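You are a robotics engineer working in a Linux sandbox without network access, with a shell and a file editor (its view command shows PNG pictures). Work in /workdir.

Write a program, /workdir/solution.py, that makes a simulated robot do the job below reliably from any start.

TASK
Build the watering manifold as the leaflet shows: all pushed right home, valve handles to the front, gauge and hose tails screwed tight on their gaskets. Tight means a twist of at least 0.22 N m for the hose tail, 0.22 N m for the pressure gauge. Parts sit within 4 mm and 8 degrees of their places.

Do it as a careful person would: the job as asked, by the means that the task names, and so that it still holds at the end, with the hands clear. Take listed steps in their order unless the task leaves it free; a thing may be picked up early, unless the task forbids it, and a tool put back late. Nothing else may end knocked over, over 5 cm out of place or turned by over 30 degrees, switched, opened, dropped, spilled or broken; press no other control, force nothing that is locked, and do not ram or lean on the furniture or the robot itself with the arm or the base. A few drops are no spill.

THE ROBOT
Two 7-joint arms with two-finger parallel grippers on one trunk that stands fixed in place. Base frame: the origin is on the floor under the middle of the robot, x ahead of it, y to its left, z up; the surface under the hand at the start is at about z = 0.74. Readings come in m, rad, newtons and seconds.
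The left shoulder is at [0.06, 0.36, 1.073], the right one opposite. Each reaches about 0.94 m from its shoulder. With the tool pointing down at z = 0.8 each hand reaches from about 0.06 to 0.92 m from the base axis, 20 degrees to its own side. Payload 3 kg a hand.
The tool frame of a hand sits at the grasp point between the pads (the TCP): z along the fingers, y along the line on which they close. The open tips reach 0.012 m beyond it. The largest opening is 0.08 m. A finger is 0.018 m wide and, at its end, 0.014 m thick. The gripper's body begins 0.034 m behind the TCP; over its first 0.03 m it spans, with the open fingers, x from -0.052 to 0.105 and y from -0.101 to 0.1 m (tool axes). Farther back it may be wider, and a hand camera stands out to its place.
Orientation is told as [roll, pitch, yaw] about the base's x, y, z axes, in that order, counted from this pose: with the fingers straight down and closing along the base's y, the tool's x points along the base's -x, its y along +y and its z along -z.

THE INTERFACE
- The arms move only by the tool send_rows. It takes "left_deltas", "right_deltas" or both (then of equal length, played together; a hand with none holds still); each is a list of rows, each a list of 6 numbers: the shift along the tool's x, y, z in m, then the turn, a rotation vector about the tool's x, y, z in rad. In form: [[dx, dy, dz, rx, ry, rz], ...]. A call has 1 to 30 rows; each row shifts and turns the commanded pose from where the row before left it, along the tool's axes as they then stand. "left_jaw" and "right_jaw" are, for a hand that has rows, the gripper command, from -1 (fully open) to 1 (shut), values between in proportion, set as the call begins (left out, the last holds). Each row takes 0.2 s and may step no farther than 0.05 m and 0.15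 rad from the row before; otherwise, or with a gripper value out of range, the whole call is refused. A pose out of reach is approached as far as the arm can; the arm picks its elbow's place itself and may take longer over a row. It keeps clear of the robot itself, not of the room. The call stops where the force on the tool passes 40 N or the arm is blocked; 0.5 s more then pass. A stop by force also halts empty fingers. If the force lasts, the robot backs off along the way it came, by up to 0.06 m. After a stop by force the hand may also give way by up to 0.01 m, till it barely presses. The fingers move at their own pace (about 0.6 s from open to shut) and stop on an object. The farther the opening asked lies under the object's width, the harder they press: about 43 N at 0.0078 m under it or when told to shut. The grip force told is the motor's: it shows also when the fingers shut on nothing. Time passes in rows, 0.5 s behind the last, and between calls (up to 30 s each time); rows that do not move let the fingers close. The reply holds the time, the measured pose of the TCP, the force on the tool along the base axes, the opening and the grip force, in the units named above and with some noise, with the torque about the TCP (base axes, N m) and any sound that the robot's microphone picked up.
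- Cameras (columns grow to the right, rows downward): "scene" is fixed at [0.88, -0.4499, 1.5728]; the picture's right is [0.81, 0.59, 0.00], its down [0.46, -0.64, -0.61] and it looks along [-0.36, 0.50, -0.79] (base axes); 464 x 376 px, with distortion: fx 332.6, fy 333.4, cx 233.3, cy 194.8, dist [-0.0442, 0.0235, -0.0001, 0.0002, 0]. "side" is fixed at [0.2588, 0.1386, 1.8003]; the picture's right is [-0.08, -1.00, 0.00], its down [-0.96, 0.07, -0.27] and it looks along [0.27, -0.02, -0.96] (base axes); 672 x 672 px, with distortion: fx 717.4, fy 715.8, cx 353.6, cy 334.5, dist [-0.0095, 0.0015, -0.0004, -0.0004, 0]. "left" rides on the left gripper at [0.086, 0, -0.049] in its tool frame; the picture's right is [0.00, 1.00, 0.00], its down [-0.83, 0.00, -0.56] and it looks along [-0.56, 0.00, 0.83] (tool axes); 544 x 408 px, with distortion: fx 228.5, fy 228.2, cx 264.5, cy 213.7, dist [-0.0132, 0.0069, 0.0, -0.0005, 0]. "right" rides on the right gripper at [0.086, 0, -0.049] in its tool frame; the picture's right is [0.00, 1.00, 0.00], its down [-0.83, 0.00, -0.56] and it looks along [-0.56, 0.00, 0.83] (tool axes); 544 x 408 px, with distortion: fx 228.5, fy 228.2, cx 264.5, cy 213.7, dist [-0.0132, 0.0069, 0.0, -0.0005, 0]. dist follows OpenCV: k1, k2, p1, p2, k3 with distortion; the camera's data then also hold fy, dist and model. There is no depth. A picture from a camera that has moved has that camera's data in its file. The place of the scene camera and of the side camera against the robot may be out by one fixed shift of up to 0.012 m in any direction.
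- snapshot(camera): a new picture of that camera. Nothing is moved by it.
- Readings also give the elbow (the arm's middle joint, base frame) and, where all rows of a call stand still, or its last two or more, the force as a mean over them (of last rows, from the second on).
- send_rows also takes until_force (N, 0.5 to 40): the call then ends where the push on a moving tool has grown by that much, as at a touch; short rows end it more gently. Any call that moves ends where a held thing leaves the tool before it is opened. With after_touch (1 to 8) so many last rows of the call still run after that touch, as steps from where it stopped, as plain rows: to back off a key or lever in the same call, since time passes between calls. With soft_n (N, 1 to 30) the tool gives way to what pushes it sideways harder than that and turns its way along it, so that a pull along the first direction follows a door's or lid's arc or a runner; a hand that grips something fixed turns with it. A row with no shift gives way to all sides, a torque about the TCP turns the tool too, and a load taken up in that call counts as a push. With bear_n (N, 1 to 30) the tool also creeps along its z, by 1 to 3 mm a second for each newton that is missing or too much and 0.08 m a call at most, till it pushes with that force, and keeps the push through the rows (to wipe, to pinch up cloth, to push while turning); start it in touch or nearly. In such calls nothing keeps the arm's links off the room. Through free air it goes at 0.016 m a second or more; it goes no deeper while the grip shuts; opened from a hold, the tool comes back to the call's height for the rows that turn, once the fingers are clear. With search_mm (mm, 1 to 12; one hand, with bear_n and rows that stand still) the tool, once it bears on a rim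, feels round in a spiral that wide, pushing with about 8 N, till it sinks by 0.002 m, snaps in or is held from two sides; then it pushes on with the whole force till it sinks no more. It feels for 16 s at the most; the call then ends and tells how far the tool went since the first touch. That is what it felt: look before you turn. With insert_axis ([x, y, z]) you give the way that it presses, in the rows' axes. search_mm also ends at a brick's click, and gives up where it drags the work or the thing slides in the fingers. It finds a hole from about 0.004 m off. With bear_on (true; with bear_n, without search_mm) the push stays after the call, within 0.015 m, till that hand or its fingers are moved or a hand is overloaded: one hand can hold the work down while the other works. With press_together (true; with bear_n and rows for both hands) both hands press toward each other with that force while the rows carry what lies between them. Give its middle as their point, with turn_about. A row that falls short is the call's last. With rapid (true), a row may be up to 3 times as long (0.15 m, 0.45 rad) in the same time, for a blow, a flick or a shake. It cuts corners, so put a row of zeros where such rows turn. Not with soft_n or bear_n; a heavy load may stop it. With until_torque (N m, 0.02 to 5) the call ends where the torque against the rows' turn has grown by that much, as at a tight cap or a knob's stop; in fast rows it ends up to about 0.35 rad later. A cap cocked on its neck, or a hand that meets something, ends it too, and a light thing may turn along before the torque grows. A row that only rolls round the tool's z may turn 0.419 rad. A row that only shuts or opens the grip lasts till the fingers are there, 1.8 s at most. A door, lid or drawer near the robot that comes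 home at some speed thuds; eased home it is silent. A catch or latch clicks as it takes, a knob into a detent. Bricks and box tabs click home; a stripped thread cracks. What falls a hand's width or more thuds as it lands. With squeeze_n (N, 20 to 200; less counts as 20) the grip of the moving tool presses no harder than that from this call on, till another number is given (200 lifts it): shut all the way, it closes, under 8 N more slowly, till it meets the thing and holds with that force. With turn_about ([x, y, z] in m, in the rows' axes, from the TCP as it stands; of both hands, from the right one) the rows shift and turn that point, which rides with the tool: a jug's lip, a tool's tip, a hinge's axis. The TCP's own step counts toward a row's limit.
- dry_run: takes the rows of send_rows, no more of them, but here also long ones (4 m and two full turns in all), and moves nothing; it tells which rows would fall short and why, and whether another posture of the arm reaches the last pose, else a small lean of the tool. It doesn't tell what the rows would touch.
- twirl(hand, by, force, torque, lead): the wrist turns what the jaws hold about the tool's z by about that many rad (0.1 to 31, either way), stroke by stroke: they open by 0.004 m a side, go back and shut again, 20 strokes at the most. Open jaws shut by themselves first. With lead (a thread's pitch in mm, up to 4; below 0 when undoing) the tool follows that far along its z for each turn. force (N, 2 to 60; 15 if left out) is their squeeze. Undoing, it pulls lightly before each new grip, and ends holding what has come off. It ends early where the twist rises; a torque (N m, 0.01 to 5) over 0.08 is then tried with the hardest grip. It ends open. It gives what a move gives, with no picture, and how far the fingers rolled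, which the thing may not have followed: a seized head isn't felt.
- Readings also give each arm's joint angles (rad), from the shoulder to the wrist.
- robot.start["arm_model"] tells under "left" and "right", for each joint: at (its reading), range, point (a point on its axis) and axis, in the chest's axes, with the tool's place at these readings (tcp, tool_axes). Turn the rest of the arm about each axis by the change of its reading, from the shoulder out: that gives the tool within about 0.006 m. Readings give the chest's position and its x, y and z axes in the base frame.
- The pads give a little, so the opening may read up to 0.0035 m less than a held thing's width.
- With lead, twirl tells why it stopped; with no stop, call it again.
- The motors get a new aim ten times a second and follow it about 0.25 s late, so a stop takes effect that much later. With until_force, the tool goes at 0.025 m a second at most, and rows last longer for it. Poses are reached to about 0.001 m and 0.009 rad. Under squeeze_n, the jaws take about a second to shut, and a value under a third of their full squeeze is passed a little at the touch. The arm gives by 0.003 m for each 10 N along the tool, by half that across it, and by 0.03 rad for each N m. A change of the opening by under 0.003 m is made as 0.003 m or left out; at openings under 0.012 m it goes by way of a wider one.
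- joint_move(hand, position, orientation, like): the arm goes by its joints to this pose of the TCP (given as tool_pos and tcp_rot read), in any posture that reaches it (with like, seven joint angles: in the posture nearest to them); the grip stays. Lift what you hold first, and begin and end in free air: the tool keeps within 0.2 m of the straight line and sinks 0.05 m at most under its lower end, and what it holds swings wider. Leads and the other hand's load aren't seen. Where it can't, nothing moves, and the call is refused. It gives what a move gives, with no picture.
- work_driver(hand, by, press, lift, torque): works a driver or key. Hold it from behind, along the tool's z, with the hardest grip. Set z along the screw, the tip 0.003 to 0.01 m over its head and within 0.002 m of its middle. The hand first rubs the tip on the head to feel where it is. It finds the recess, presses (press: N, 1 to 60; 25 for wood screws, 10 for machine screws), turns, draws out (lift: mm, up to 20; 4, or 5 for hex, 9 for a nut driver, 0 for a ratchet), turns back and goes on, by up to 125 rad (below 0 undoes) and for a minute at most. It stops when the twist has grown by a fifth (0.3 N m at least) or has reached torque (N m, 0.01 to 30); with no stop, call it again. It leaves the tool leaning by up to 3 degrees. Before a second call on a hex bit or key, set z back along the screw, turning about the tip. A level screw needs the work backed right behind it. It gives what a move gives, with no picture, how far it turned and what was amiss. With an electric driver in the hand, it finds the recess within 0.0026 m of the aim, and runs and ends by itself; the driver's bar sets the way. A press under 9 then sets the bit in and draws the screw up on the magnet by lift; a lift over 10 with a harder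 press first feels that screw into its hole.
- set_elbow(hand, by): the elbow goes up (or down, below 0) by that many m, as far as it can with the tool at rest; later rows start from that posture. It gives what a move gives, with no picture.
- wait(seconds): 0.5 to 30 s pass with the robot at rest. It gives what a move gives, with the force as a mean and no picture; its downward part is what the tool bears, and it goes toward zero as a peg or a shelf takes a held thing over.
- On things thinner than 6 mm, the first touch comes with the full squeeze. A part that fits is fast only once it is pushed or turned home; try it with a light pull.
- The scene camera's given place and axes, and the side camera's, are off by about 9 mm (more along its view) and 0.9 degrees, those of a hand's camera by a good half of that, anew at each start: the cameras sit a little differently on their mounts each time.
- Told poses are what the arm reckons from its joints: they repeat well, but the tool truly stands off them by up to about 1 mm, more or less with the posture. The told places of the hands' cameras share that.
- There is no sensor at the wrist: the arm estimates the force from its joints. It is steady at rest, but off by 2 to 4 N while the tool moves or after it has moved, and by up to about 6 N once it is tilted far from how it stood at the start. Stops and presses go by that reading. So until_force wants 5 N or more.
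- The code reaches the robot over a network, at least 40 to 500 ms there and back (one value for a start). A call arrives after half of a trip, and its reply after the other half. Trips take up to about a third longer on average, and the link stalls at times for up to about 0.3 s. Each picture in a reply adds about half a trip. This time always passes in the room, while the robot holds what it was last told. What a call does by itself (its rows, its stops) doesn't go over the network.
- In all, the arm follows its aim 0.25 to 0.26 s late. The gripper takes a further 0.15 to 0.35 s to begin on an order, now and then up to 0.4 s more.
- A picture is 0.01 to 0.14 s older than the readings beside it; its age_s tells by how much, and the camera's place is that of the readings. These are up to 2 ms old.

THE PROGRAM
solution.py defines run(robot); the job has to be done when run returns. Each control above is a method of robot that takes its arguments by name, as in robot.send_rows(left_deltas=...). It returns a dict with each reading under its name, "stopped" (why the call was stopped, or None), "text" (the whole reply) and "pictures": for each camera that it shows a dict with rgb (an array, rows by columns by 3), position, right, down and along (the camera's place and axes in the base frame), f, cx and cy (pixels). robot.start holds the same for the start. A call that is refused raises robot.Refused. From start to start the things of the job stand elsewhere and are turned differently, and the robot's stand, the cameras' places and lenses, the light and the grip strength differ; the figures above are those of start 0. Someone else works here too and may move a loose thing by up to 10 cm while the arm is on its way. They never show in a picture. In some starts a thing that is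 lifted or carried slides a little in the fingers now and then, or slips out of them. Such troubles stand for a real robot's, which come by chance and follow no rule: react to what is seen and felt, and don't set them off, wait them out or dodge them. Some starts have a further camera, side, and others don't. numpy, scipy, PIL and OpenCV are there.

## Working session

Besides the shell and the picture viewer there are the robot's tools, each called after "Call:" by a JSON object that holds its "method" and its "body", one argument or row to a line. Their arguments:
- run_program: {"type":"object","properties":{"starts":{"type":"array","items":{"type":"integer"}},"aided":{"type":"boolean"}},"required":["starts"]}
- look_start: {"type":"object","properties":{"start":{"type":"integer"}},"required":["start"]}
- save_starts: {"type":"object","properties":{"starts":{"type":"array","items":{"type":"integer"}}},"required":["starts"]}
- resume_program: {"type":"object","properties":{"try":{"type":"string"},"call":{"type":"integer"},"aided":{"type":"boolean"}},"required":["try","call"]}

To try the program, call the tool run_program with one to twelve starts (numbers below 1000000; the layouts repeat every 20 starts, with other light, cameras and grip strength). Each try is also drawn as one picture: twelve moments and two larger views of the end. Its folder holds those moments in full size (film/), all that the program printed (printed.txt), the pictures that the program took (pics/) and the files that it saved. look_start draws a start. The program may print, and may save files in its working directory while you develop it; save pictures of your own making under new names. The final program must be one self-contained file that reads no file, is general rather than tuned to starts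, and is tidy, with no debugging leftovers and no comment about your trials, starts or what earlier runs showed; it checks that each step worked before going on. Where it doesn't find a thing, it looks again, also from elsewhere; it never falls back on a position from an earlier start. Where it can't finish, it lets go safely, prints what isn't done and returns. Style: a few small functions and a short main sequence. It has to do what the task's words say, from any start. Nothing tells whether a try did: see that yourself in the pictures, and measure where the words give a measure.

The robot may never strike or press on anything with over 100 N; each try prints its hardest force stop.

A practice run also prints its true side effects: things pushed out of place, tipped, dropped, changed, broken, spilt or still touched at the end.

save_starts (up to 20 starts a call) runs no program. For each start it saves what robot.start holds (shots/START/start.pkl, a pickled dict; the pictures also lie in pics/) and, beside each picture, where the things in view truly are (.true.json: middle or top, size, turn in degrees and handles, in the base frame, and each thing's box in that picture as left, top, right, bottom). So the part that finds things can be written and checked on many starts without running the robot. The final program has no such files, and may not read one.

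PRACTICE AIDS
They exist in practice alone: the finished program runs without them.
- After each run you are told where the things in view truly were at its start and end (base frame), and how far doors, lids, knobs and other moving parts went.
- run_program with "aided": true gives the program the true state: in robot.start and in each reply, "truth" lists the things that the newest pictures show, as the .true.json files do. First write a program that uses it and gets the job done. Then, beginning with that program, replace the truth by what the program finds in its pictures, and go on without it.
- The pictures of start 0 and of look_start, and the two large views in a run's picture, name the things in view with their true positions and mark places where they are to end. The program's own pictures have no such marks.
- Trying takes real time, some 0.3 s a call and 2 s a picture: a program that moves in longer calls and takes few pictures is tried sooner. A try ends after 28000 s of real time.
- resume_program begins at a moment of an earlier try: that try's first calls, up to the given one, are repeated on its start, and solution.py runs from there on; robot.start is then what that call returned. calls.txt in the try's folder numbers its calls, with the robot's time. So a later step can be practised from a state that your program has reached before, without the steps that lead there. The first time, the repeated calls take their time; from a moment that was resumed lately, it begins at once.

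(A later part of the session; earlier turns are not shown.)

```bash
cd /workdir; cat src/d_arm.py src/e_find.py src/f_bench.py
```

```text
# ---------------------------------------------------------------- arms

DOWN = Pose(np.zeros(3), np.diag([-1.0, 1.0, -1.0]))
OPEN = 0.08


def hand(position, yaw=0.0, pitch=0.0):
    """A pose of the tool. Its fingers close level; a positive pitch lifts its camera."""
    return frame(*position, yaw, pitch) @ DOWN


def rotation_between(first, second):
    return Rotation.from_matrix(second @ np.swapaxes(first, -1, -2)).as_rotvec()


def apart(first, second):
    return np.linalg.norm(first.pos - second.pos) + 0.3 * np.linalg.norm(rotation_between(first.rot, second.rot))


class Linkage:
    """The kinematics of one arm, for many postures at once."""

    def __init__(self, model, chest):
        self.at, self.range = np.array(model['at']), np.array(model['range']).T
        self.points, self.axes = chest @ model['point'], unit(np.array(model['axis']) @ chest.rot.T)
        self.tool = chest @ Pose(np.array(model['tcp']), Rotation.from_matrix(np.transpose(model['tool_axes'])).as_matrix())

    def forward(self, angles):
        """The tool's position and rotation, and a point and the direction of each joint's axis."""
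        rot, shift, points, axes = np.tile(np.eye(3), (len(angles), 1, 1)), 0, [], []
        for point, axis, angle in zip(self.points, self.axes, (angles - self.at).T):
            points.append(rot @ point + shift)
            axes.append(rot @ axis)
            rot = rot @ turn(np.outer(angle, axis))
            shift = points[-1] - rot @ point
        return rot @ self.tool.pos + shift, rot @ self.tool.rot, np.stack(points, 1), np.stack(axes, 1)

    def solve(self, poses):
        """Joint angles, elbow up, for each pose, and their slack to the limits (below 0: out of reach)."""
        goal, facing = np.array([p.pos for p in poses]), np.array([p.rot for p in poses])
        wrist, middle = goal - 0.2 * facing[..., 2] - self.points[0], self.range.mean(0)
        angles, freedom = np.tile([0.0, 0.3, 0.0, 2.0, 0.0, 0.85, 0.0], (len(poses), 1)), np.arange(7) != 2
        angles[:, 0] = self.axes[0, 2] * np.arctan2(wrist[:, 1], wrist[:, 0])
        _, rot, _, axes = self.forward(angles)
        angles[:, 6] = (rotation_between(rot, facing) * axes[:, 6]).sum(1)
        for _ in range(20):
            position, rot, points, axes = self.forward(angles)
            error = np.c_[goal - position, 0.3 * rotation_between(rot, facing)]
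            rates = np.concatenate([np.cross(axes, position[:, None] - points), 0.3 * axes], -1) * freedom[:, None]
            push = np.linalg.solve(np.swapaxes(rates, 1, 2) @ rates + 1e-4 * np.eye(6), error[..., None])
            step = (rates @ push)[..., 0]
            angles = wrap(angles + step / np.maximum(np.abs(step).max(1, keepdims=True) / 0.3, 1) - middle) + middle
        slack = np.minimum(angles - self.range[0], self.range[1] - angles)
        slack[:, 3] = np.minimum(slack[:, 3], angles[:, 3] - 0.5)
        return angles, np.where(np.linalg.norm(error, axis=1) < 0.001, slack.min(1), -1)


class Arm:
    """One arm with its gripper and camera. The arms share one dict of the newest readings."""

    def __init__(self, robot, name, readings):
        self.robot, self.name, self.readings = robot, name, readings
        self.side, self.camera = (1 if name == 'left' else -1), Camera()
        chest = Pose(np.array(readings['chest position']), np.transpose(readings['chest axes']))
        self.linkage = Linkage(readings['arm_model'][name], chest)
        self.aim, self.load = self.pose, None  # the commanded pose, and the plan for the thing that is held

    def read(self, what):
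        return np.array(self.readings[f'{self.name}_{what}'])

    @property
    def pose(self):
        return Pose(self.read('tool_pos'), Rotation.from_euler('xyz', self.read('tcp_rot')).as_matrix()) @ DOWN

    def ask(self, control, **arguments):
        try:
            return getattr(self.robot, control)(**arguments)
        except self.robot.Refused as refusal:
            raise Trouble(f'{control} was refused: {refusal}') from refusal

    def call(self, control, **arguments):
        """Uses a control that leaves the tool at a pose of its own; returns why it stopped, if it did."""
        self.readings.update(self.ask(control, **arguments))
        self.aim = self.pose
        return self.readings['stopped'] or ''

    def rows(self, poses):
        steps = [a.inverse() @ b for a, b in zip([self.aim] + poses, poses)]
        return [np.r_[step.pos, Rotation.from_matrix(step.rot).as_rotvec()].tolist() for step in steps]

    def follow(self, poses, opening=None, **options):
        """Plays one row for each pose, and goes on if a held thing has only slid. Tells whether the tool got there."""
        if opening is not None:
            options[f'{self.name}_jaw'] = float(np.clip(1 - 2 * opening / OPEN, -1, 1))
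        slides = 0
        while poses:
            part, poses = poses[:30], poses[30:]
            stopped = self.call('send_rows', **{f'{self.name}_deltas': self.rows(part)}, **options)
            if 'left the tool' in stopped and self.read('width') > 0.02 and slides < 5:
                poses, slides = part[np.argmin([apart(self.aim, pose) for pose in part]):] + poses, slides + 1
                continue
            shift, twist = self.aim.pos - part[-1].pos, rotation_between(part[-1].rot, self.aim.rot)
            if stopped or np.linalg.norm(shift) > 0.004 or np.linalg.norm(twist) > 0.04:
                return False
            self.aim = Pose(part[-1].pos + shift / 2, turn(twist / 2) @ part[-1].rot)
        return True

    def try_move(self, goal, pace=0.04, **options):
        """Goes straight to goal, by at most pace a row."""
        shift, twist = goal.pos - self.aim.pos, rotation_between(self.aim.rot, goal.rot)
        count = int(max(np.linalg.norm(shift) / pace, np.linalg.norm(twist) / 0.13)) + 1
        return self.follow([Pose(self.aim.pos + shift * part, turn(twist * part) @ self.aim.rot)
                            for part in np.arange(1, count + 1) / count], **options)

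    def move(self, goal, pace=0.04, **options):
        if not self.try_move(goal, pace, **options):
            raise Trouble(f'the {self.name} hand did not get there: {self.readings["stopped"] or "it fell short"}')

    def settle(self, goal, within=0.0004):
        """Corrects the position till it is as close as asked."""
        self.move(goal, 0.01)
        for _ in range(8):
            if np.linalg.norm(self.pose.pos - goal.pos) > within:
                self.move(goal)

    def jaws(self, opening, **options):
        self.follow([self.aim], opening, **options)
        return float(self.read('width'))

    def route(self, goal):
        """A path to goal that the joints can follow, and the posture, elbow up, in which it ends."""
        (posture,), _ = self.linkage.solve([goal])
        positions, rots, _, _ = self.linkage.forward(np.linspace(self.read('joint angles'), posture, 200))
        positions[:, 2] = np.linspace(self.aim.pos[2], goal.pos[2], 200)
        turns = np.linalg.norm(rotation_between(rots[:-1], rots[1:]), axis=1)
        rows = np.cumsum(np.maximum(np.linalg.norm(np.diff(positions, axis=0), axis=1) / 0.035, turns / 0.11))
        inner = [Pose(positions[k], rots[k]) for k in np.searchsorted(rows, np.arange(1, rows[-1]))]
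        return [self.aim, *inner, goal], posture

    def swing(self, path, posture, opening=None):
        """Follows a route through free air; where the arm gets tangled, it ends the way by its joints."""
        if self.follow(path[1:], opening) and np.abs(self.read('joint angles') - posture).max() < 0.9:
            return
        if self.readings['stopped']:
            raise Trouble(f'the {self.name} hand was stopped on its way: {self.readings["stopped"]}')
        goal = path[-1]
        self.try_move(self.aim.raised(1.08))
        self.call('joint_move', hand=self.name, position=goal.raised(1.08).pos.tolist(), like=posture.tolist(),
                  orientation=Rotation.from_matrix(goal.rot @ DOWN.rot).as_euler('xyz').tolist())
        self.move(goal)

    def reaches(self, path):
        """Asks the robot whether the tool can go straight from pose to pose."""
        return 'short' not in self.ask('dry_run', **{f'{self.name}_deltas': self.rows(path)})['text']

    def look(self):
        picture = self.ask('snapshot', camera=self.name)['pictures'][self.name]
        return View(picture, self.camera, self.pose, float(self.read('width')))
# ---------------------------------------------------------------- finding things

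@dataclass(eq=False)
class Thing:
    name: str
    pose: Pose
    mounted: bool = False  # on the manifold, finished or not
    fitted: bool = False

    @property
    def shape(self):
        return SHAPES[self.name]

    @property
    def middle(self):
        return self.pose @ self.shape.inside.mean(0)

    @property
    def skin(self):
        return self.pose @ self.shape.skin


class Evidence:
    """For each small cell of the space over the table: how much of each paint the views see in it."""
    CELL, LOW, COUNT, RIM = 0.004, np.array([0.16, -0.6, TABLE + 0.002]), (200, 330, 21), 70

    def __init__(self, views, doubt=0.0):
        self.doubt = doubt  # taken off the score of anything that seems to be at each spot
        self.ground = self.LOW + np.moveaxis(np.indices((*self.COUNT[:2], 1)), 0, -1)[:, :, 0] * self.CELL
        layers = []
        for level in range(self.COUNT[2]):
            points, seen, count = self.ground + UP * level * self.CELL, 0, 0.3
            for view in views:
                pixels = view.project(points)
                shown = view.sample(view.open_view(), pixels)[..., None]
                seen, count = seen + shown * view.sample(view.paints(), pixels), count + shown
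            layers.append(np.moveaxis(seen / count, -1, 0))
        self.paint = np.pad(np.stack(layers, 1), [(0, 0), (0, 0), (self.RIM,) * 2, (self.RIM,) * 2])
        self.paint[HUES['table']] = np.minimum(self.paint[HUES['table']] / 0.3, 1)  # a few views tell that a cell is empty
        self.empty = self.paint[HUES['table'], :, self.RIM:-self.RIM, self.RIM:-self.RIM] > 0.5
        _, patches = cv2.connectedComponents(self.empty[0].astype(np.uint8))
        self.bare = patches == np.bincount(patches[self.empty[0]], minlength=1).argmax()

    def mean(self, points, colours):
        """The mean of those paints at those points, for each shift of the points over the table."""
        cells = np.round((points - UP * self.LOW[2]) / self.CELL).astype(int) + [self.RIM, self.RIM, 0]
        kept = (points[:, 2] > TABLE) & (cells[:, 2] < self.COUNT[2])
        return sum(self.paint[colour, z, x:x + self.COUNT[0], y:y + self.COUNT[1]]
                   for (x, y, z), colour in zip(cells[kept], colours[kept])) / kept.sum()

    def scores(self, shape, pose):
        own, beside = [self.mean(pose @ points, shape.colours(points)) for points in (shape.inside, shape.around)]
        hollow, free = [self.mean(pose @ points, np.full(len(points), HUES['table']))
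                        for points in (shape.inside, shape.around)]
        return own - 0.4 * beside + 0.5 * (free - hollow) - self.doubt

    def candidates(self, name, poses, others):
        """Likely places for such a thing that are clear of the others, with their scores, the best first."""
        scores = np.array([self.scores(SHAPES[name], pose) - 0.1 * (pose.axis[2] < 0.9) for pose in poses])
        scores *= distance_transform_edt(~self.bare) * self.CELL < 0.06
        axes = np.array([pose.axis for pose in poses])
        for _ in range(200):
            choice, *cell = np.unravel_index(scores.argmax(), scores.shape)
            spot, score = self.ground[tuple(cell)], scores.max()
            if score < 0.3:
                return
            thing = Thing(name, poses[choice].moved(spot * [1, 1, 0]))
            near = [range(max(k - 3, 0), min(k + 4, count)) for k, count in zip(cell, self.COUNT)]
            scores[np.ix_(axes @ axes[choice] > 0.7, *near)] = 0
            if not any(overlap(thing, other) for other in others):
                yield score, thing


def overlap(thing, other):
    """Whether the thing takes the other's space. A gasket is so thin that much of it is close to what it lies on."""
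    shared = np.mean(other.shape.distance(other.pose.inverse() @ thing.pose @ thing.shape.inside) < 0.001)
    return shared > (0.45 if thing.name == 'gasket' else 0.08)


def likeness(thing, views):
    """The share of a thing's place that has the thing's colours in the views."""
    points, shares = thing.pose @ thing.shape.inside, []
    for view in views:
        paints = view.sample(view.paints(), view.project(points))
        shares += list(paints[np.arange(len(points)), thing.shape.colours(thing.shape.inside)][view.shows(points)])
    return np.mean(shares) if shares else 0.0


def resting_poses(name):
    """The ways in which a part may rest on the table with its middle over the origin, upright first."""
    shape, yaws = SHAPES[name], np.arange(12) * np.pi / 6
    poses = [frame(yaw=yaw) for yaw in (yaws if 'valve' in name else [0])]
    for tilt, roll in LYING.get(name.split()[-1], []):
        poses += [frame(yaw=yaw, pitch=deg(tilt)) @ frame(yaw=deg(roll)) for yaw in (yaws if tilt < 180 else [0])]
    return [grounded(shape, pose.moved(-(pose @ shape.inside.mean(0)))) for pose in poses]


def grounded(shape, pose):
    return pose.moved(UP * (TABLE - (pose @ shape.edges[:, :3])[:, 2].min()))


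def nudged(pose, values):
    """The pose after a shift and a turn about its own origin, in base axes."""
    return Pose(pose.pos + values[:3], turn(values[3:]) @ pose.rot)


def calibrate(arm, views, things):
    """Finds how the arm's camera sits on its mount, and with it the true places of things that stand on the table."""
    def place(values):
        arm.camera.mount = values[:6]
        return [nudged(thing.pose, np.r_[x, y, 0, 0, 0, yaw]) for thing, (x, y, yaw) in zip(things, values[6:].reshape(-1, 3))]

    spread = np.r_[[0.01] * 3, [0.006] * 3, [0.008, 0.008, 0.04] * len(things)]
    values, met = fit_edges(views, [thing.shape for thing in things], place, np.r_[arm.camera.mount, 0 * spread[6:]],
                            spread, (14, 11, 8, 6, 4, 3, 2, 1.5, 1.5))
    for thing, pose in zip(things, place(values)):
        thing.pose = pose
    return met


def refine(thing, views, reaches=(4, 3, 2, 1.5), spread=(0.004, 0.004, 0, 0, 0, 0.3)):
    """Lays a thing on the edges in the views that show it best. Returns the share of its contours that was met."""
    def place(values):
        return [Pose(middle + values[:3], turn(values[3:])) @ thing.pose.moved(-middle)]

    upright = thing.pose.axis[2] > 0.9
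    middle = thing.pose.pos if upright else thing.middle
    spread = np.multiply(spread, [1, 1, 1, 1, 1, thing.name.endswith(('valve', 'strip')) or not upright])
    views = sorted(views, key=lambda view: np.linalg.norm(view.pose.pos - middle) + (not view.shows(thing.middle[None])[0]))[:6]
    values, met = fit_edges(views, [thing.shape], place, np.zeros(6), spread, reaches)
    thing.pose = place(values)[0]
    return met


def search(name, count, evidence, views, others, level):
    """Rated guesses for count such parts at that level over the table. One that doesn't rest plainly may lean on something."""
    others, poses = list(others), [pose.moved(UP * level) for pose in resting_poses(name)]
    for score, thing in itertools.islice(evidence.candidates(name, poses, others), count + 5):
        met = refine(thing, views)
        if thing.pose.tilt < 0.1 and score + met > 1.5:
            others.append(thing)
            count -= 1
        else:
            leaning = replace(thing)
            freely = refine(leaning, views, (8, 6, 4, 3, 2, 1.5), (0.004, 0.004, 0.004, 0.15, 0.15, 0.3))
            if freely > met + 0.1:
                thing, met = leaning, freely
        yield score + met, thing
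        if not count:
            return
# ---------------------------------------------------------------- the table and what stands on it

# The parts in the leaflet's order, each with its place on the manifold.
LEAFLET = [('stop end', frame(y=-0.194, z=0.036, yaw=deg(-90), pitch=deg(90))),
           *[('riser', frame(y=y, z=0.055)) for y in SOCKETS],
           *[(name, frame(y=y, z=0.101, yaw=np.pi))
             for name, y in zip(('red valve', 'blue valve', 'yellow valve', 'adaptor'), SOCKETS)],
           *[('gasket', frame(y=y, z=z)) for y, z in zip(SOCKETS, (0.165, 0.165, 0.165, 0.139))],
           *[('hose tail', frame(y=y, z=0.1665)) for y in SOCKETS[:3]],
           ('gauge', frame(y=SOCKETS[3], z=0.1405))]


class Bench:
    """The two arms and what is known about the table: its fixtures, the parts, and clutter that is in the way."""

    def __init__(self, robot):
        readings = dict(robot.start)
        self.arms = [Arm(robot, name, readings) for name in ('left', 'right')]
        self.fixtures, self.parts, self.surveys, self.calibrated = [], [], 0, False
        self.off_table = np.zeros(Evidence.COUNT[:2], bool)
        self.clutter = self.spots = np.zeros((0, 3))

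    def other(self, arm):
        return self.arms[arm is self.arms[0]]

    def loose(self, name=None):
        return [part for part in self.parts if not part.fitted and name in (None, part.name)]

    def points(self, without=()):
        """Points on everything that a hand could touch."""
        return np.vstack([self.clutter] + [thing.skin for thing in self.fixtures + self.parts if thing not in without])

    def find_fixtures(self, evidence, known=()):
        """Finds the manifold, unless it is known, and the strip of pegs, roughly."""
        found = list(known)
        for name, yaws in (('manifold', range(-20, 21, 2)), ('peg strip', range(-90, 90, 4)))[len(found):]:
            _, thing = next(evidence.candidates(name, [frame(z=TABLE, yaw=deg(yaw)) for yaw in yaws], found), (0, None))
            if thing is None:
                raise Trouble(f'the {name} is not in sight')
            found.append(thing)
        self.fixtures = found

    def find_parts(self, evidence, views):
        """Finds the loose parts: gaskets on their pegs, bright parts, dull ones, and then any that lie on a board."""
        self.parts = [part for part in self.parts if part.mounted]
        rings = [Thing('gasket', self.fixtures[1].pose @ peg) for peg in PEGS]
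        self.parts += [ring for ring in rings if darkness(ring, views) > 0.4]
        wanted = [name for name, _ in LEAFLET]
        for part in self.parts:
            if part.name in wanted:
                wanted.remove(part.name)
        rated = []
        for (level, bar), dull in itertools.product(((0, 1.3), (0.01, 1)), (False, True)):
            rated += [guess for name in sorted(set(wanted)) if dull == (name in ('adaptor', 'stop end', 'gasket'))
                      for guess in search(name, wanted.count(name), evidence, views, self.fixtures + self.parts, level)]
            for rating, thing in sorted(rated, key=lambda pair: -pair[0]):
                if rating > (bar if dull else 1.3) and thing.name in wanted and not any(overlap(thing, part) for part in self.parts):
                    wanted.remove(thing.name)
                    self.parts.append(thing)

    def map_table(self, evidence):
        """Notes the spots of bare table. Whatever else hides the table is clutter, as tall as a leaning leaflet."""
        ground, empty, bare = evidence.ground, evidence.empty, evidence.bare
        self.spots, self.clutter = ground[distance_transform_edt(bare) * evidence.CELL > 0.05][::7], np.zeros((0, 3))
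        known = cKDTree(self.points()[:, :2]).query(ground[..., :2], distance_upper_bound=0.03)[0] < 1
        if self.parts and not self.off_table.any():
            self.off_table = distance_transform_edt(bare | known) * evidence.CELL < 0.016
        hidden = np.maximum.accumulate(bare, axis=0) & ~bare & ~known
        hidden = cv2.morphologyEx(hidden.astype(np.uint8), cv2.MORPH_OPEN, np.ones((5, 5)))
        slope = 0.05 + 1.8 * cv2.dilate(np.cumsum(hidden, axis=0) * evidence.CELL, np.ones((1, 21)))
        heights = hidden * np.where(empty.any(0), empty.argmax(0) * evidence.CELL + 0.01, np.minimum(slope, 0.28))
        shell = [(heights > z) & (cv2.erode(heights, np.ones((7, 7))) < z + 0.012) for z in np.arange(24) * 0.012]
        self.clutter = np.vstack([ground[::3, ::3][layer[::3, ::3]] + UP * k * 0.012 for k, layer in enumerate(shell)])


def darkness(ring, views):
    """How much darker a gasket's place is than the wood beside it, in the median view."""
    angles = np.arange(24) * np.pi / 12
    circle = np.c_[np.cos(angles), np.sin(angles), 0 * angles]
    shares = []
    for view in views:
        if view.shows(ring.pose @ (circle * 0.02)).all():
            own, peg = [np.median(view.sample(view.rgb, view.project(ring.pose @ (circle * radius + UP * 0.001))))
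                        for radius in (0.015, 0.006)]
            shares.append(1 - own / max(peg, 1))
    return np.median(shares) if shares else 0
```

```bash
cd /workdir; cat src/g_plan.py src/h_look.py
```

```text
# ---------------------------------------------------------------- planning

@dataclass
class Kind:
    """How a part is handled."""
    height: float  # where it is gripped, over its foot
    width: float  # its width there
    depth: float  # how far it goes onto its stem
    slide: float  # how far it may slide in the fingers and still be held


KINDS = {'end': Kind(0.022, 0.032, 0.022, 0), 'riser': Kind(0.058, 0.026, 0.0275, 0.02),
         'valve': Kind(0.05, 0.04, 0.024, 0.02), 'fallen valve': Kind(0.078, 0.026, 0, 0),
         'gasket': Kind(0.005, 0.034, 0.014, 0), 'fallen gasket': Kind(0.0135, 0.034, 0.014, 0),
         'adaptor': Kind(0.028, 0.036, 0.024, 0.02), 'tail': Kind(0.018, 0.034, 0.0105, 0.01),
         'gauge': Kind(0.046, 0.05, 0.0105, 0.01)}
PITCHES = deg([0, -15, 15, -27, 27, 42, 55])
SPINS = [frame(yaw=yaw) for yaw in deg(np.arange(0, 360, 15))]
PLAY = 0.016  # by this much the jaws are wider than a part when they come and go
TOUCH = 0.0022  # a smaller gap counts as touching
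SHIFT_COST = 5


def kind(thing):
    """A fallen valve has its handle in the way and is taken by its spigot; a gasket off its peg, by the very tips."""
    name = thing.name.split()[-1]
    fallen = {'valve': thing.pose.tilt > 1, 'gasket': thing.pose.pos[2] < TABLE + 0.019}.get(name)
    return KINDS['fallen ' + name if fallen else name]


@dataclass
class Plan:
    """An arm takes a thing by a grip (the tool in the thing's frame) and brings it to a goal, against a way."""
    cost: float
    arm: Arm
    thing: Thing
    grip: Pose
    opening: float
    goal: Pose
    way: np.ndarray
    seeming: np.ndarray = None  # how far off the thing seemed in the hand's camera just after it was gripped

    def seat(self, out=0.0):
        """The pose of the tool when the thing is that far from its goal."""
        return (self.goal @ self.grip).moved(self.way * out)

    def gap(self):
        """How far the held thing still is from its goal."""
        return (self.arm.pose.pos - self.seat().pos) @ self.way

    def poses(self):
        return way_in(self.thing.pose @ self.grip, UP) + way_in(self.seat(), self.way)


def way_in(pose, way):
    """The poses on the way to a pose, the last first: from above, and then against that way."""
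    return [pose.moved(way * out + UP * up) for out, up in ((0, 0), (0.02, 0), (0.045, 0), (0.045, 0.04), (0.045, 0.08))]


def lowest(pose, boxes):
    return (pose @ corners(boxes))[:, 2].min() - TABLE


def clearance(poses, boxes, *clouds):
    """For each pose of the tool and each cloud of points: how far the tool's boxes stay from it, up to 2 cm."""
    points, owners = np.vstack(clouds), np.repeat(np.arange(len(clouds)), [len(cloud) for cloud in clouds])
    low, high = boxes[:, 0].min(0) - 0.02, boxes[:, 1].max(0) + 0.02
    gaps = np.full((len(poses), len(clouds)), 0.02)
    for pose, row in zip(poses, gaps):
        local = pose.inverse() @ points
        near = np.flatnonzero((local[:, 0] > low[0]) & (local[:, 0] < high[0]))
        near = near[((local[near] > low) & (local[near] < high)).all(1)]
        beyond = np.maximum(boxes[:, None, 0] - local[near], local[near] - boxes[:, None, 1])
        np.minimum.at(row, owners[near], beyond.max(-1).min(0))
    return gaps


def crowding(gaps):
    """The cost of such gaps: the first is that to what is fixed, the others are to parts that could be shifted."""
    if gaps[0] < TOUCH:
        return np.inf
    return SHIFT_COST * np.sum(gaps < TOUCH) + 3 * max(1 - gaps[gaps >= TOUCH].min() / 0.012, 0) ** 2


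def costs(arm, poses, way, boxes, clouds):
    """How awkward each pose is for the arm, when it comes in against that way; infinite where it can't."""
    keys = np.round([np.r_[pose.pos * 10, pose.rot.ravel()] for pose in poses], 2) + 0.0
    _, first, back = np.unique(keys, axis=0, return_index=True, return_inverse=True)
    poses, cost = [poses[k] for k in first], np.full(len(first), np.inf)
    angles, slack = arm.linkage.solve(poses)
    slack = np.minimum(slack, arm.linkage.solve([pose.moved(way * 0.04 + UP * 0.06) for pose in poses])[1])
    elbow_room = cKDTree(np.vstack(clouds)).query(arm.linkage.forward(angles)[2][:, 5])[0]
    clouds = [cloud[np.linalg.norm(cloud - poses[0].pos, axis=1) < 0.36] for cloud in clouds]
    for k in np.flatnonzero((slack > 0.04) & (elbow_room > 0.075)):
        if lowest(poses[k], boxes) > 0.001:
            lean = np.pi - poses[k].tilt
            cost[k] = (crowding(clearance(way_in(poses[k], way), boxes, *clouds).min(0)) + lean * (0.6 + 0.4 * lean)
                       + 0.1 * abs(angles[k, 6]) + 2 * max(1 - slack[k] / 0.4, 0) ** 2)
    return cost[back.ravel()]


def grips(thing, pitches, anyhow):
    """The ways to take a thing, across its axis or else anyhow: poses of the tool in the thing's frame."""
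    points, axis = [thing.pose @ (UP * kind(thing).height)], thing.pose.axis
    if anyhow:
        points, yaws = [thing.middle + axis * shift for shift in (0, -0.008, 0.008)], deg(np.arange(0, 360, 15))
    elif 'valve' in thing.name and axis[2] > 0.9:
        yaws = thing.pose.yaw + deg([-30, -15, 0, 15, 30, 150, 165, 180, 195, 210])
    elif abs(axis[2]) < 0.99:
        yaws = np.arctan2(axis[1], axis[0]) + deg([0, 180])
    else:
        yaws = thing.pose.yaw + deg(np.arange(0, 360, 30 if thing.name == 'gasket' else 15))
    levels = [0.002 - lowest(hand([0, 0, 0], 0, pitch), hand_boxes(OPEN)) for pitch in pitches]
    return [thing.pose.inverse() @ hand(point, yaw, pitch).raised(level)
            for point in points for yaw in yaws for pitch, level in zip(pitches, levels)]


def best_plan(bench, arms, things, goals, way, pitches=PITCHES, limit=np.inf, anyhow=False):
    """The least awkward way to bring one of the things to one of the goals, or None if it costs more than limit."""
    best = None
    for choice in (pitches[:1], pitches[1:]):
        for arm, thing in itertools.product(arms, things) if len(choice) else ():
            options, opening = grips(thing, choice, anyhow), OPEN if anyhow else kind(thing).width + PLAY
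            boxes, others = hand_boxes(opening), [part for part in bench.loose() if part is not thing]
            skins = [part.skin for part in others]
            taking = costs(arm, [thing.pose @ grip for grip in options], UP, boxes, [bench.points(others), *skins])
            usable = [k for k in np.argsort(taking)[:10 if anyhow else None] if taking[k] < limit]
            if usable:
                placing = costs(arm, [goal @ options[k] for k in usable for goal in goals], way, boxes,
                                [bench.points(bench.loose()), *skins])
                total = taking[usable, None] + placing.reshape(len(usable), -1)
                k, goal = np.unravel_index(total.argmin(), total.shape)
                if total.min() < limit:
                    limit = total.min()
                    best = Plan(limit, arm, thing, options[usable[k]], opening, goals[goal], way)
        if limit < 1.3:
            break
    return best


def blockers(bench, poses, opening, but=None):
    """The loose parts that the hand would touch at those poses."""
    return [part for part in bench.loose()
            if part is not but and clearance(poses, hand_boxes(opening), part.skin).min() < TOUCH]


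def free_spots(bench, thing, busy):
    """A few spots with room around them, off the busy poses of a hand, by preference in reach of both arms."""
    spots = bench.spots[:, :2]
    room = cKDTree(np.vstack([bench.points()] + [pose @ corners(hand_boxes(OPEN)) for pose in busy])[:, :2]).query(spots)[0]
    reach = np.array([np.linalg.norm(spots - arm.linkage.points[0, :2], axis=1) for arm in bench.arms])
    merit = np.minimum(room, 0.1) - 0.4 * np.maximum(reach.max(0) - 0.74, 0) - 0.4 * np.maximum(0.36 - reach.min(0), 0)
    merit = np.where(room > 0.05, merit - 0.02 * np.linalg.norm(spots - thing.middle[:2], axis=1), -np.inf)
    for _ in range(4):
        best = spots[merit.argmax()]
        if np.isfinite(merit.max()):
            yield np.r_[best, 0]
        merit[np.linalg.norm(spots - best, axis=1) < 0.1] = -np.inf


def plan_aside(bench, thing, busy, anyhow):
    """A plan for putting a thing on a free spot, or None. Held across its axis, it is turned as upright as can be."""
    centred = thing.pose.moved(-thing.middle)
    hinge = unit(np.cross(centred.axis + X * 1e-6, UP))
    swings = [0] if anyhow else [centred.tilt] + [swing for swing in deg([87, 76, 0]) if swing < centred.tilt - 0.01]
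    for swing, spot in itertools.product(swings, list(free_spots(bench, thing, busy))):
        turned = grounded(thing.shape, Pose(spot * 0, turn(hinge * swing)) @ centred)
        goals = [(spin @ turned).moved(spot + UP * 0.001) for spin in SPINS]
        plan = best_plan(bench, bench.arms, [thing], goals, UP, limit=SHIFT_COST, anyhow=anyhow)
        if plan:
            return plan
    return None


def holding_width(stem):
    return 0.036 if 'valve' in stem.name else 0.046


def hold_path(bench, arm, stem, nut):
    """The way on which an arm, camera down, comes to hold a valve by its handle or the adaptor by its foot.

    It stays under the other hand, which twirls the nut. Returns the cost and the poses; these are None if there is no way.
    """
    front, boxes = bench.fixtures[0].pose.yaw, hand_boxes(holding_width(stem))
    if 'valve' in stem.name:
        point, yaws = frame(*stem.pose.pos, front) @ (-0.0355, 0, 0.0175), (0, 10, -10)
    else:
        point, yaws = stem.pose @ (0, 0, 0.006), (15, 25, 35, 45, 60, 75, 90)
    tool = nut.pose @ hand(UP * kind(nut).height)
    twirling = [tool @ (np.hypot(*np.abs(box[:, :2]).max(0)) * part * spin.rot[0] + UP * box[1, 2])
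                for box in hand_boxes(kind(nut).width + 0.008) for part in (0.6, 0.8, 1) for spin in SPINS]
    clouds = [np.vstack([bench.points(bench.loose()), nut.skin, twirling])] + [part.skin for part in bench.loose()]
    options = []
    for yaw, pitch in itertools.product(yaws, (-62, -66, -70, -74, -77)):
        hold = hand(point, front + deg(yaw), deg(pitch))
        path = [hold.moved(-hold.axis * (0.008 + out)) for out in (0.11, 0.07, 0.035, 0.015, 0)]
        options.append((crowding(clearance(path, boxes, *clouds).min(0)) + abs(yaw) / 200, path))
    for rank, (cost, path) in enumerate(sorted(options, key=lambda option: option[0])):
        path = [hand(path[0].pos + [-0.02, 0.15 * arm.side, 0.08], front, deg(-30))] + path
        if np.isfinite(cost) and arm.reaches(path):
            return cost + (rank > 0), path
    return np.inf, None
# ---------------------------------------------------------------- getting about and looking

# Where the left hand looks from (x, y, yaw, pitch); the right one mirrors it.
OUTLOOKS = ((0.4, 0.42, 0, 0.35), (0.62, 0.4, 0, 0.55), (0.7, 0.26, -1.3, 0.55), (0.62, 0.1, 0, 0.55), (0.4, 0.14, 0, 0.35))
CAMERA_AT, CAMERA_ALONG = np.array([0.086, 0, -0.049]), np.array([-0.56, 0, 0.83])
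NEAR, FAR = (4, 3, 2, 1.5), (16, 12, 8, 5, 3, 2, 1.5)  # how far, in pixels, edges are sought in each round of a fit


def cross(bench, arm, goal, opening=None):
    """Takes the hand up, across and down to goal, nowhere higher than it takes to stay clear of everything."""
    path, posture = arm.route(goal)
    held = arm.load.grip.inverse() @ arm.load.thing.shape.skin if arm.load else np.array([-Y, Y]) * 0.04
    boxes = np.vstack([hand_boxes(OPEN), [[held.min(0) - 0.012, held.max(0) + 0.012]]])
    points = bench.points(without=[arm.load.thing] if arm.load else [])

    def clear(pose):
        return lowest(pose, boxes) > 0.08 and clearance([pose], boxes, points).min() > 0.015

    needed = [next((level for level in np.arange(0.84, 1.08, 0.01) if clear(pose.raised(level))), 1.08) for pose in path]
    rows = np.arange(len(path))
    path = [pose.raised(np.max(needed - 0.025 * np.maximum(abs(rows - row) - 1, 0))) for row, pose in enumerate(path)]
    if path[0].pos[2] > arm.aim.pos[2]:
        arm.move(path[0])
    arm.swing(path, posture, opening)
    if path[-1].pos[2] > goal.pos[2]:
        arm.move(goal)


def park(bench, arm):
    goal = hand([0.33, 0.56 * arm.side, 1.08])
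    if np.linalg.norm(arm.aim.pos - goal.pos) > 0.02:
        cross(bench, arm, goal)


def travel(bench, arm, goal, opening=None):
    park(bench, bench.other(arm))
    cross(bench, arm, goal, opening)


def look_from(bench, arm, choices):
    """For each list of poses, a view from the first one that is in easy reach and clear."""
    views = []
    for poses in choices:
        good = (arm.linkage.solve(poses)[1] > 0.15) & (clearance(poses, hand_boxes(OPEN), bench.points())[:, 0] > 0.015)
        if good.any():
            travel(bench, arm, poses[good.argmax()], OPEN)
            views.append(arm.look())
    return views


def aimed(point, yaw, pitch, distance):
    """The pose of the tool in which its camera looks at a point."""
    tool = hand([0, 0, 0], yaw, pitch)
    return tool.moved(point - tool @ (CAMERA_AT + distance * CAMERA_ALONG))


def learn_camera(bench, arm):
    """Looks at the manifold and the strip from several sides to learn how the camera sits. Returns the views."""
    middle, views = bench.fixtures[1].pose.pos + [0.04, 0, 0.02], []
    for further in (0, 0.03, 0.06):
        views += look_from(bench, arm, [
            [aimed(middle + Y * aside * arm.side, yaw * less * arm.side, pitch, 0.21 + further)
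             for aside in (0, 0.05, 0.1, 0.15) for less in (1, 0.8)]
            for yaw, pitch in ((1, 0), (0, 0), (0, 0.6), (-1.3, 0.15), (-2.6, 0.3))])
        if calibrate(arm, views, bench.fixtures) > 0.55:
            return views
        arm.camera.mount = np.zeros(6)
        bench.find_fixtures(Evidence(views))
    raise Trouble(f'the {arm.name} camera does not show the manifold as it should be')


def survey(bench):
    """Looks over the whole table, each time from somewhat other places, and takes stock."""
    views, shift = [], (0, 0.4, -0.4)[bench.surveys % 3]
    bench.surveys += 1
    for arm in bench.arms:
        own = look_from(bench, arm, [[hand([x, y * arm.side, 1.04], (yaw + more) * arm.side, pitch) for more in (shift, 0)]
                                     for x, y, yaw, pitch in OUTLOOKS])
        arm.camera.learn_green(own)
        views += own
    evidence = Evidence(views, 0.3 * bench.off_table)
    if bench.calibrated:
        bench.find_fixtures(evidence, known=bench.fixtures[:1])
        refine(bench.fixtures[1], views, FAR)
    else:
        bench.find_fixtures(evidence)
        bench.map_table(evidence)
        for arm in reversed(bench.arms):
            views += learn_camera(bench, arm)
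        evidence, bench.calibrated = Evidence(views), True
    bench.find_parts(evidence, views)
    bench.map_table(evidence)


def check_unmoved(bench, view):
    """Makes sure that the view shows no bare table where a loose part is thought to be."""
    for part in bench.loose():
        points = part.pose @ part.shape.inside
        points = points[view.shows(points) & (np.linalg.norm(points - view.pose.pos, axis=1) < 0.3)]
        if len(points) > 40 and view.sample(view.paints(), view.project(points))[:, HUES['table']].mean() > 0.5:
            raise Trouble(f'the {part.name} is not where it was')


def locate(thing, view):
    """Lays a loose part on its edges in the view, seeking further off if they are not where they were expected."""
    expected = thing.pose
    for reaches in (NEAR, FAR):
        if refine(thing, [view], reaches) > 0.35:
            return
        thing.pose = expected
    raise Trouble(f'the {thing.name} is not seen where it should be')


def sighting(name, home, views):
    """Such a part as the views show it on its stem, however far on and however turned; None if it is not there."""
    yaws = deg(np.arange(0, 360, 20)) if 'valve' in name else [0]
    seated = Thing(name, home, mounted=True)
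    outs = np.arange(0, kind(seated).depth + 0.002, 0.004)
    guesses = [replace(seated, pose=home @ frame(z=out, yaw=yaw)) for out in outs for yaw in yaws]
    guesses = sorted(guesses, key=lambda guess: -likeness(guess, views))[:4] + [seated]
    spread = np.r_[0.001 + 0.002 * np.abs(home.axis), 0.03, 0.03, 0.15]
    ratings = [(refine(guess, views, NEAR, spread), likeness(guess, views)) for guess in guesses]
    best = np.argmax(np.sum(ratings, axis=1))
    return guesses[best] if min(ratings[best]) > 0.3 else None


def look_at_stem(bench, name, home, stem):
    """Looks from two sides whether such a part has stayed on its stem. Returns it, or None."""
    arm = bench.arms[int(home.pos[1] < 0)]
    bench.parts.append(Thing(name, home, mounted=True))
    views = look_from(bench, arm, [[aimed(home.pos + UP * 0.02, yaw * less, 0.15, distance)
                                    for distance in (0.2, 0.23, 0.27) for less in (1, 0.6)] for yaw in (-0.7, 0.7)])
    return sighting(name, home, views)


def misplacement(stem, home, view):
    """How far sideways from home the view shows the mouth of the stem."""
    seen, mouth = replace(stem), home @ (UP * 0.01)
    lean = 0.03 * stem.fitted
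    if refine(seen, [view], NEAR, (0.0015, 0.0015, 0.0005, lean, lean, 5 * lean)) < 0.35:
        return np.zeros(3)
    shift = seen.pose @ (stem.pose.inverse() @ mouth) - mouth
    return shift - home.axis * (shift @ home.axis)


def slid(grip, values):
    """The grip after the thing has shifted along the tool's axes and tipped between the pads."""
    return grip @ frame(*values[:3], pitch=values[3]).inverse()


def in_hand(view, plan, values, spread):
    """Fits the held thing to a view. Returns how it has slid, and the share of its contours that was met."""
    return fit_edges([view], [plan.thing.shape], lambda values: [view.tool @ slid(plan.grip, values).inverse()],
                     values, np.array(spread))


def check_grip(view, plan):
    """Corrects the grip if the view shows that the thing has slid since it was taken."""
    down = -UP @ (plan.thing.pose @ plan.grip).rot
    _, kept = in_hand(view, plan, plan.seeming, (0.0003, 0.0003, 0.0003, 0.005))
    fits = [in_hand(view, plan, plan.seeming + np.r_[down * slide, pitch], (0.0003, 0.0003, 0.001, 0.03))
            for slide in np.arange(0, kind(plan.thing).slide, 0.003) for pitch in np.arange(-3, 4) * 0.08]
    values, met = max(fits, key=lambda fit: fit[1])
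    if met > kept + 0.15:
        plan.grip = slid(plan.grip, values - plan.seeming)


def gasket_slide(view, plan):
    """How far the view shows the held gasket below its place between the pads."""
    rings = {slide: Thing('gasket', view.tool @ frame(z=slide) @ plan.grip.inverse()) for slide in np.arange(-2, 16) / 1000}
    slide = max(rings, key=lambda slide: likeness(rings[slide], [view]))
    return slide if likeness(rings[slide], [view]) > 0.45 else np.inf
```

```bash
cd /workdir; cat src/i_work.py src/j_main.py
```

```text
# ---------------------------------------------------------------- handling the parts

def take(bench, plan):
    """Goes to a part, looks at it from close by, closes on it and lifts it, unless it is on its stem already."""
    arm, thing = plan.arm, plan.thing
    travel(bench, arm, (thing.pose @ plan.grip).moved(UP * 0.06), plan.opening)
    view = arm.look()
    check_unmoved(bench, view)
    locate(thing, view)
    arm.move((thing.pose @ plan.grip).moved(UP * 0.045))
    arm.move(thing.pose @ plan.grip, 0.005, until_force=10)
    (pinch if thing.name == 'gasket' else grasp)(plan)
    arm.load = plan
    if not thing.mounted:
        arm.move(arm.aim.moved(UP * 0.02), 0.005)


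def grasp(plan):
    """Grips a rigid part, and notes how it looks in the hand."""
    arm, thing = plan.arm, plan.thing
    for _ in range(3):
        width = arm.jaws(0)
        if arm.read('grip_force') > 10:
            break
    if not (width > 0.012 if plan.opening == OPEN else -0.005 < width - kind(thing).width < 0.004):
        raise Trouble(f'the fingers did not close on the {thing.name}')
    plan.grip = thing.pose.inverse() @ arm.pose
    plan.seeming, _ = in_hand(arm.look(), plan, np.zeros(4), (0.002, 0.002, 0.002, 0.02))


def reach_round(plan):
    """Centres the fingers on a gasket, with their tips well past it, or else just off what it lies on."""
    arm, ring = plan.arm, plan.thing
    pose = ring.pose @ plan.grip
    arm.settle(pose)
    sink = pose.pos[2] - ring.pose.pos[2] - KINDS['gasket'].height
    if sink > 0.002:
        arm.try_move(pose.moved(-UP * sink), 0.002, until_force=6)
        plan.grip = ring.pose.inverse() @ pose.moved(UP * (arm.pose.pos[2] + 0.0004 - pose.pos[2]))
        arm.settle(ring.pose @ plan.grip)


def pinch(plan):
    """Lifts a gasket, held so lightly that it stays round and does not creep out.

    The jaws move in whole millimetres from where they stand, so after a firm grip, going off and back leaves a light one.
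    """
    reach_round(plan)
    arm, pose = plan.arm, plan.thing.pose @ plan.grip
    for asked in ((0.032, 0.032, 0.033, 0.031) if kind(plan.thing) is KINDS['gasket'] else (0.035, 0.034, 0.033)) * 2:
        arm.move(pose, opening=0.04)
        width = arm.jaws(asked)
        if arm.read('grip_force') > 2:
            arm.jaws(width + 0.005)
            arm.jaws(width)
        if 0.5 < steady_grip(arm) < 1.7:
            arm.try_move(pose.moved(UP * 0.014), 0.002)
            if gasket_slide(arm.look(), plan) < 0.003:
                return
            arm.try_move(pose, 0.002)
            break
    raise Trouble('the gasket could not be held lightly')


def steady_grip(arm):
    forces = []
    for _ in range(3):
        arm.call('wait', seconds=0.5)
        forces.append(arm.read('grip_force'))
    return np.mean(forces)


def let_go(arm):
    """Opens the fingers and lifts them off the part."""
    arm.jaws(min(arm.read('width') + PLAY, OPEN))
    arm.load = None
    arm.move(arm.aim.moved(UP * 0.05), 0.01)


def put_down(bench, plan):
    """Sets the held part on the table."""
    travel(bench, plan.arm, plan.seat(0.03))
    plan.arm.try_move(plan.seat(), 0.005, until_force=8)
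    let_go(plan.arm)
    plan.thing.pose = frame(*plan.goal.pos[:2], TABLE, plan.goal.yaw) if 0.01 < plan.goal.tilt < 0.7 else plan.goal


def shift_aside(bench, things, busy=()):
    """Moves the first of those things that can be moved to a free spot, if need be anyhow, or else a neighbour."""
    def distance(part):
        return min(np.linalg.norm(part.middle - thing.middle) for thing in things)

    movable = [part for part in sorted(bench.loose(), key=distance) if not part.mounted and kind(part) != KINDS['gasket']]
    choices = [(thing, False) for thing in things if thing in movable]
    choices += [(thing, True) for thing, _ in choices if thing.pose.tilt > 1 and thing.name != 'gasket']
    choices += [(part, False) for part in movable if part not in things and distance(part) < 0.12]
    for thing, anyhow in choices:
        plan = plan_aside(bench, thing, busy, anyhow)
        if plan:
            take(bench, plan)
            put_down(bench, plan)
            return survey(bench) if anyhow else None
    raise Trouble(f'the {things[0].name} cannot be shifted')


def arrange(bench, name, home, arms, pitches=PITCHES):
    """A plan for bringing such a part home. What prevents that is moved first: a neighbour, or the part itself."""
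    mounted = [thing for thing in bench.loose(name) if thing.mounted]
    goals = [home] if mounted or 'valve' in name else [home @ spin for spin in SPINS]
    for _ in range(7):
        things = mounted or bench.loose(name)
        if not things:
            raise Trouble(f'no {name} is in sight')
        standing = [thing for thing in things if thing.pose.tilt < home.tilt + 0.3]
        plan = best_plan(bench, arms, standing, goals, home.axis, pitches)
        in_the_way = blockers(bench, plan.poses(), plan.opening, but=plan.thing) if plan else []
        if plan and not in_the_way:
            return plan
        shift_aside(bench, in_the_way + things, plan.poses() if plan else ())
    raise Trouble(f'there is no way to bring the {name} to its place')


def present(bench, plan, stem):
    """Holds the part just before the stem that takes it."""
    arm, depth = plan.arm, kind(plan.thing).depth
    travel(bench, arm, plan.seat(depth + 0.025))
    view = arm.look()
    if kind(plan.thing).slide:
        check_grip(view, plan)
    plan.goal = plan.goal.moved(misplacement(stem, plan.goal, view))
    arm.settle(plan.seat(depth + 0.003))


def feel_in(plan, slack, force):
    """Slides the part on; if it is stopped more than slack from its seat, it feels round for the opening."""
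    arm = plan.arm
    arm.try_move(plan.seat(0.002), 0.004, until_force=7)
    if plan.gap() > slack:
        arm.follow([arm.aim] * 2, bear_n=force, search_mm=5, insert_axis=(-plan.way @ arm.aim.rot).tolist())


def confirm(bench, plan):
    """Looks whether the part sits in its place, and if so counts it as fitted."""
    seen = sighting(plan.thing.name, plan.goal, [plan.arm.look()])
    if not seen or not in_place(seen, plan.goal):
        raise Trouble(f'the {plan.thing.name} is not seen in its place')
    plan.thing.pose, plan.thing.mounted, plan.thing.fitted = plan.goal, True, True


def in_place(thing, home):
    turned = abs(wrap(thing.pose.yaw - home.yaw)) if 'valve' in thing.name else 0
    return np.linalg.norm(thing.pose.pos - home.pos) < 0.004 and turned < deg(5)


def push_on(bench, name, home, stem):
    """Fits a part that is pushed home."""
    plan = arrange(bench, name, home, bench.arms)
    take(bench, plan)
    for _ in range(2):
        if plan.thing.mounted:
            plan.arm.move(plan.seat(plan.gap()))
        else:
            present(bench, plan, stem)
            feel_in(plan, 0.008, 20)
        plan.arm.try_move(plan.seat(-0.02), 0.002, until_force=25)
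        if plan.gap() < 0.01:
            let_go(plan.arm)
            return confirm(bench, plan)
        plan.arm.move(plan.seat(kind(plan.thing).depth + 0.01), 0.005)
    raise Trouble(f'the {name} does not go home')


def lay_gasket(bench, name, home, stem):
    """Puts a gasket over the spigot and strokes it down."""
    ring = next((ring for ring in bench.loose(name) if ring.mounted), None)
    if not ring:
        plan = arrange(bench, name, home, bench.arms, deg([0, -10, 10]))
        take(bench, plan)
        present(bench, plan, stem)
        plan.arm.move(plan.seat(max(0.011 - plan.grip.pos[2], 0.001)), 0.001)
        let_go(plan.arm)
        if not stroke_down(bench, plan.arm, plan.goal, stem):
            raise Trouble('the gasket is not on the spigot')
        ring = plan.thing
    ring.pose, ring.mounted, ring.fitted = home, True, True


def feel_for_gasket(bench, name, home, stem):
    """Feels whether a gasket has stayed on the spigot, and strokes it down. Returns it, or None."""
    arm = bench.arms[int(home.pos[1] < 0)]
    travel(bench, arm, hand(home.pos + UP * 0.06))
    stayed = stroke_down(bench, arm, home.moved(misplacement(stem, home, arm.look())), stem)
    return Thing(name, home, mounted=True) if stayed else None


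def stroke_down(bench, arm, home, stem):
    """Runs the fingertips down beside the spigot, from side after side, till they get as low as a flat gasket lets them.

    Tells whether there is a gasket: without one they get lower still.
    """
    top = home.pos + UP * 0.014
    poses = [hand(top, (arm.aim @ DOWN).yaw + yaw) for yaw in deg([45, -45, 90, -90, 0])]
    usable = np.isfinite(costs(arm, poses, UP, hand_boxes(0.045), [bench.points([stem])]))
    for pose in itertools.islice(itertools.cycle(itertools.compress(poses, usable)), 6):
        arm.move(pose.moved(UP * 0.025), opening=0.029)
        arm.settle(pose.moved(UP * 0.018))
        arm.try_move(pose.moved(-UP * 0.006), 0.002, until_force=6)
        gap = arm.pose.pos[2] - top[2]
        let_go(arm)
        if gap < 0.002:
            return gap > -0.0022
    raise Trouble('the gasket does not lie flat')


def choose_twirlers(bench, stem, nut):
    """The arms that may twirl the nut because the other one can hold the stem well; parts in its way are moved.

    If the nut is on the stem from an earlier go, the arms take turns.
    """
    started = any(part.mounted for part in bench.loose(nut.name))
    for _ in range(4):
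        for arm in bench.arms:
            park(bench, arm)
        ways = [hold_path(bench, arm, stem, nut) for arm in bench.arms]
        least, path = min(ways, key=lambda way: way[0])
        limit = SHIFT_COST if started else min(least + 0.8, SHIFT_COST)
        twirlers = [bench.other(arm) for arm, (cost, _) in zip(bench.arms, ways) if cost < limit]
        if twirlers:
            return [twirlers[bench.surveys % len(twirlers)]] if started else twirlers
        if path:
            shift_aside(bench, blockers(bench, path, holding_width(stem)), path)
    raise Trouble(f'no hand can hold the {stem.name}')


@contextmanager
def holding(bench, arm, stem, nut):
    """Holds the stem for the time being, and then goes back the way it came."""
    cost, path = hold_path(bench, arm, stem, nut)
    if cost >= SHIFT_COST:
        raise Trouble(f'the {arm.name} hand cannot get at the {stem.name}')
    passed = []
    try:
        for pose, pace in zip(path, (0.04, 0.03, 0.02, 0.02, 0.01, 0.01)):
            arm.move(pose, pace, opening=holding_width(stem))
            passed.append(pose)
        if arm.jaws(0) < 0.006:
            raise Trouble(f'the fingers did not close on the {stem.name}')
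        yield
    finally:
        arm.jaws(holding_width(stem))
        for pose in reversed(passed):
            arm.try_move(pose, 0.02)


def screw_on(bench, name, home, stem):
    """Fits a part with a nut: one hand twirls it tight while the other keeps the stem from turning along."""
    plan = arrange(bench, name, home, choose_twirlers(bench, stem, Thing(name, home)), PITCHES[:1])
    arm, stopped = plan.arm, ''
    take(bench, plan)
    if not plan.thing.mounted:
        present(bench, plan, stem)
    arm.load = None  # the thread takes the nut at the first touch, so it is never drawn back
    if plan.gap() > 0.008:
        feel_in(plan, 0.0095, 8)
    with holding(bench, bench.other(arm), stem, Thing(name, plan.goal)):
        for _ in range(6):
            stopped = stopped or arm.call('twirl', hand=arm.name, by=9.5, force=20, torque=0.3, lead=1.8)
    tight = 'rose to the torque' in stopped and plan.gap() < 0.005
    let_go(arm)
    if not tight:
        raise Trouble(f'the {name} did not get tight')
    confirm(bench, plan)
# ---------------------------------------------------------------- the job

def free_hands(bench):
    """Puts what is still held back where it was taken, and lifts both hands."""
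    for arm in bench.arms:
        plan = arm.load
        with suppress(Trouble):
            if plan and arm.read('width') > 0.02 and not plan.thing.mounted:
                if apart(arm.pose, plan.seat()) < 0.05:
                    arm.move(plan.seat(0.05), 0.005)
                put_down(bench, replace(plan, goal=plan.thing.pose, way=UP))
        with suppress(Trouble):
            let_go(arm)
            arm.move(arm.aim.raised(1.0))


def persist(bench, what, *steps):
    """Does the last of the steps. If it fails, frees the hands and does them all, a few times over."""
    for attempt in range(8):
        try:
            for step in steps if attempt else steps[-1:]:
                step()
            return
        except Trouble as trouble:
            print(f'{what}: {trouble}')
            free_hands(bench)
    raise Trouble(what)


def fit(bench, name, place):
    """Fits one part. After a mishap it first finds out whether the part has stayed on its stem, and where all else is."""
    home = bench.fixtures[0].pose @ place
    stems = [part for part in bench.parts if part.fitted and part.name != 'gasket'
             and np.linalg.norm((part.pose.pos - home.pos)[:2]) < 0.02]
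    stem = max(stems, key=lambda part: part.pose.pos[2], default=bench.fixtures[0])
    work = {'gasket': lay_gasket, 'hose tail': screw_on, 'gauge': screw_on}.get(name, push_on)

    def take_stock():
        stayed = (feel_for_gasket if name == 'gasket' else look_at_stem)(bench, name, home, stem)
        bench.parts = [part for part in bench.parts if part.fitted or not part.mounted] + ([stayed] if stayed else [])
        survey(bench)

    persist(bench, f'fitting the {name}', take_stock, lambda: work(bench, name, home, stem))


def run(robot):
    bench = Bench(robot)
    try:
        persist(bench, 'finding the parts', lambda: survey(bench))
        for name, place in LEAFLET:
            fit(bench, name, place)
    except Trouble as trouble:
        print(f'not done: {trouble}, and what comes after it')
    for arm in bench.arms:
        with suppress(Trouble):
            park(bench, arm)
```

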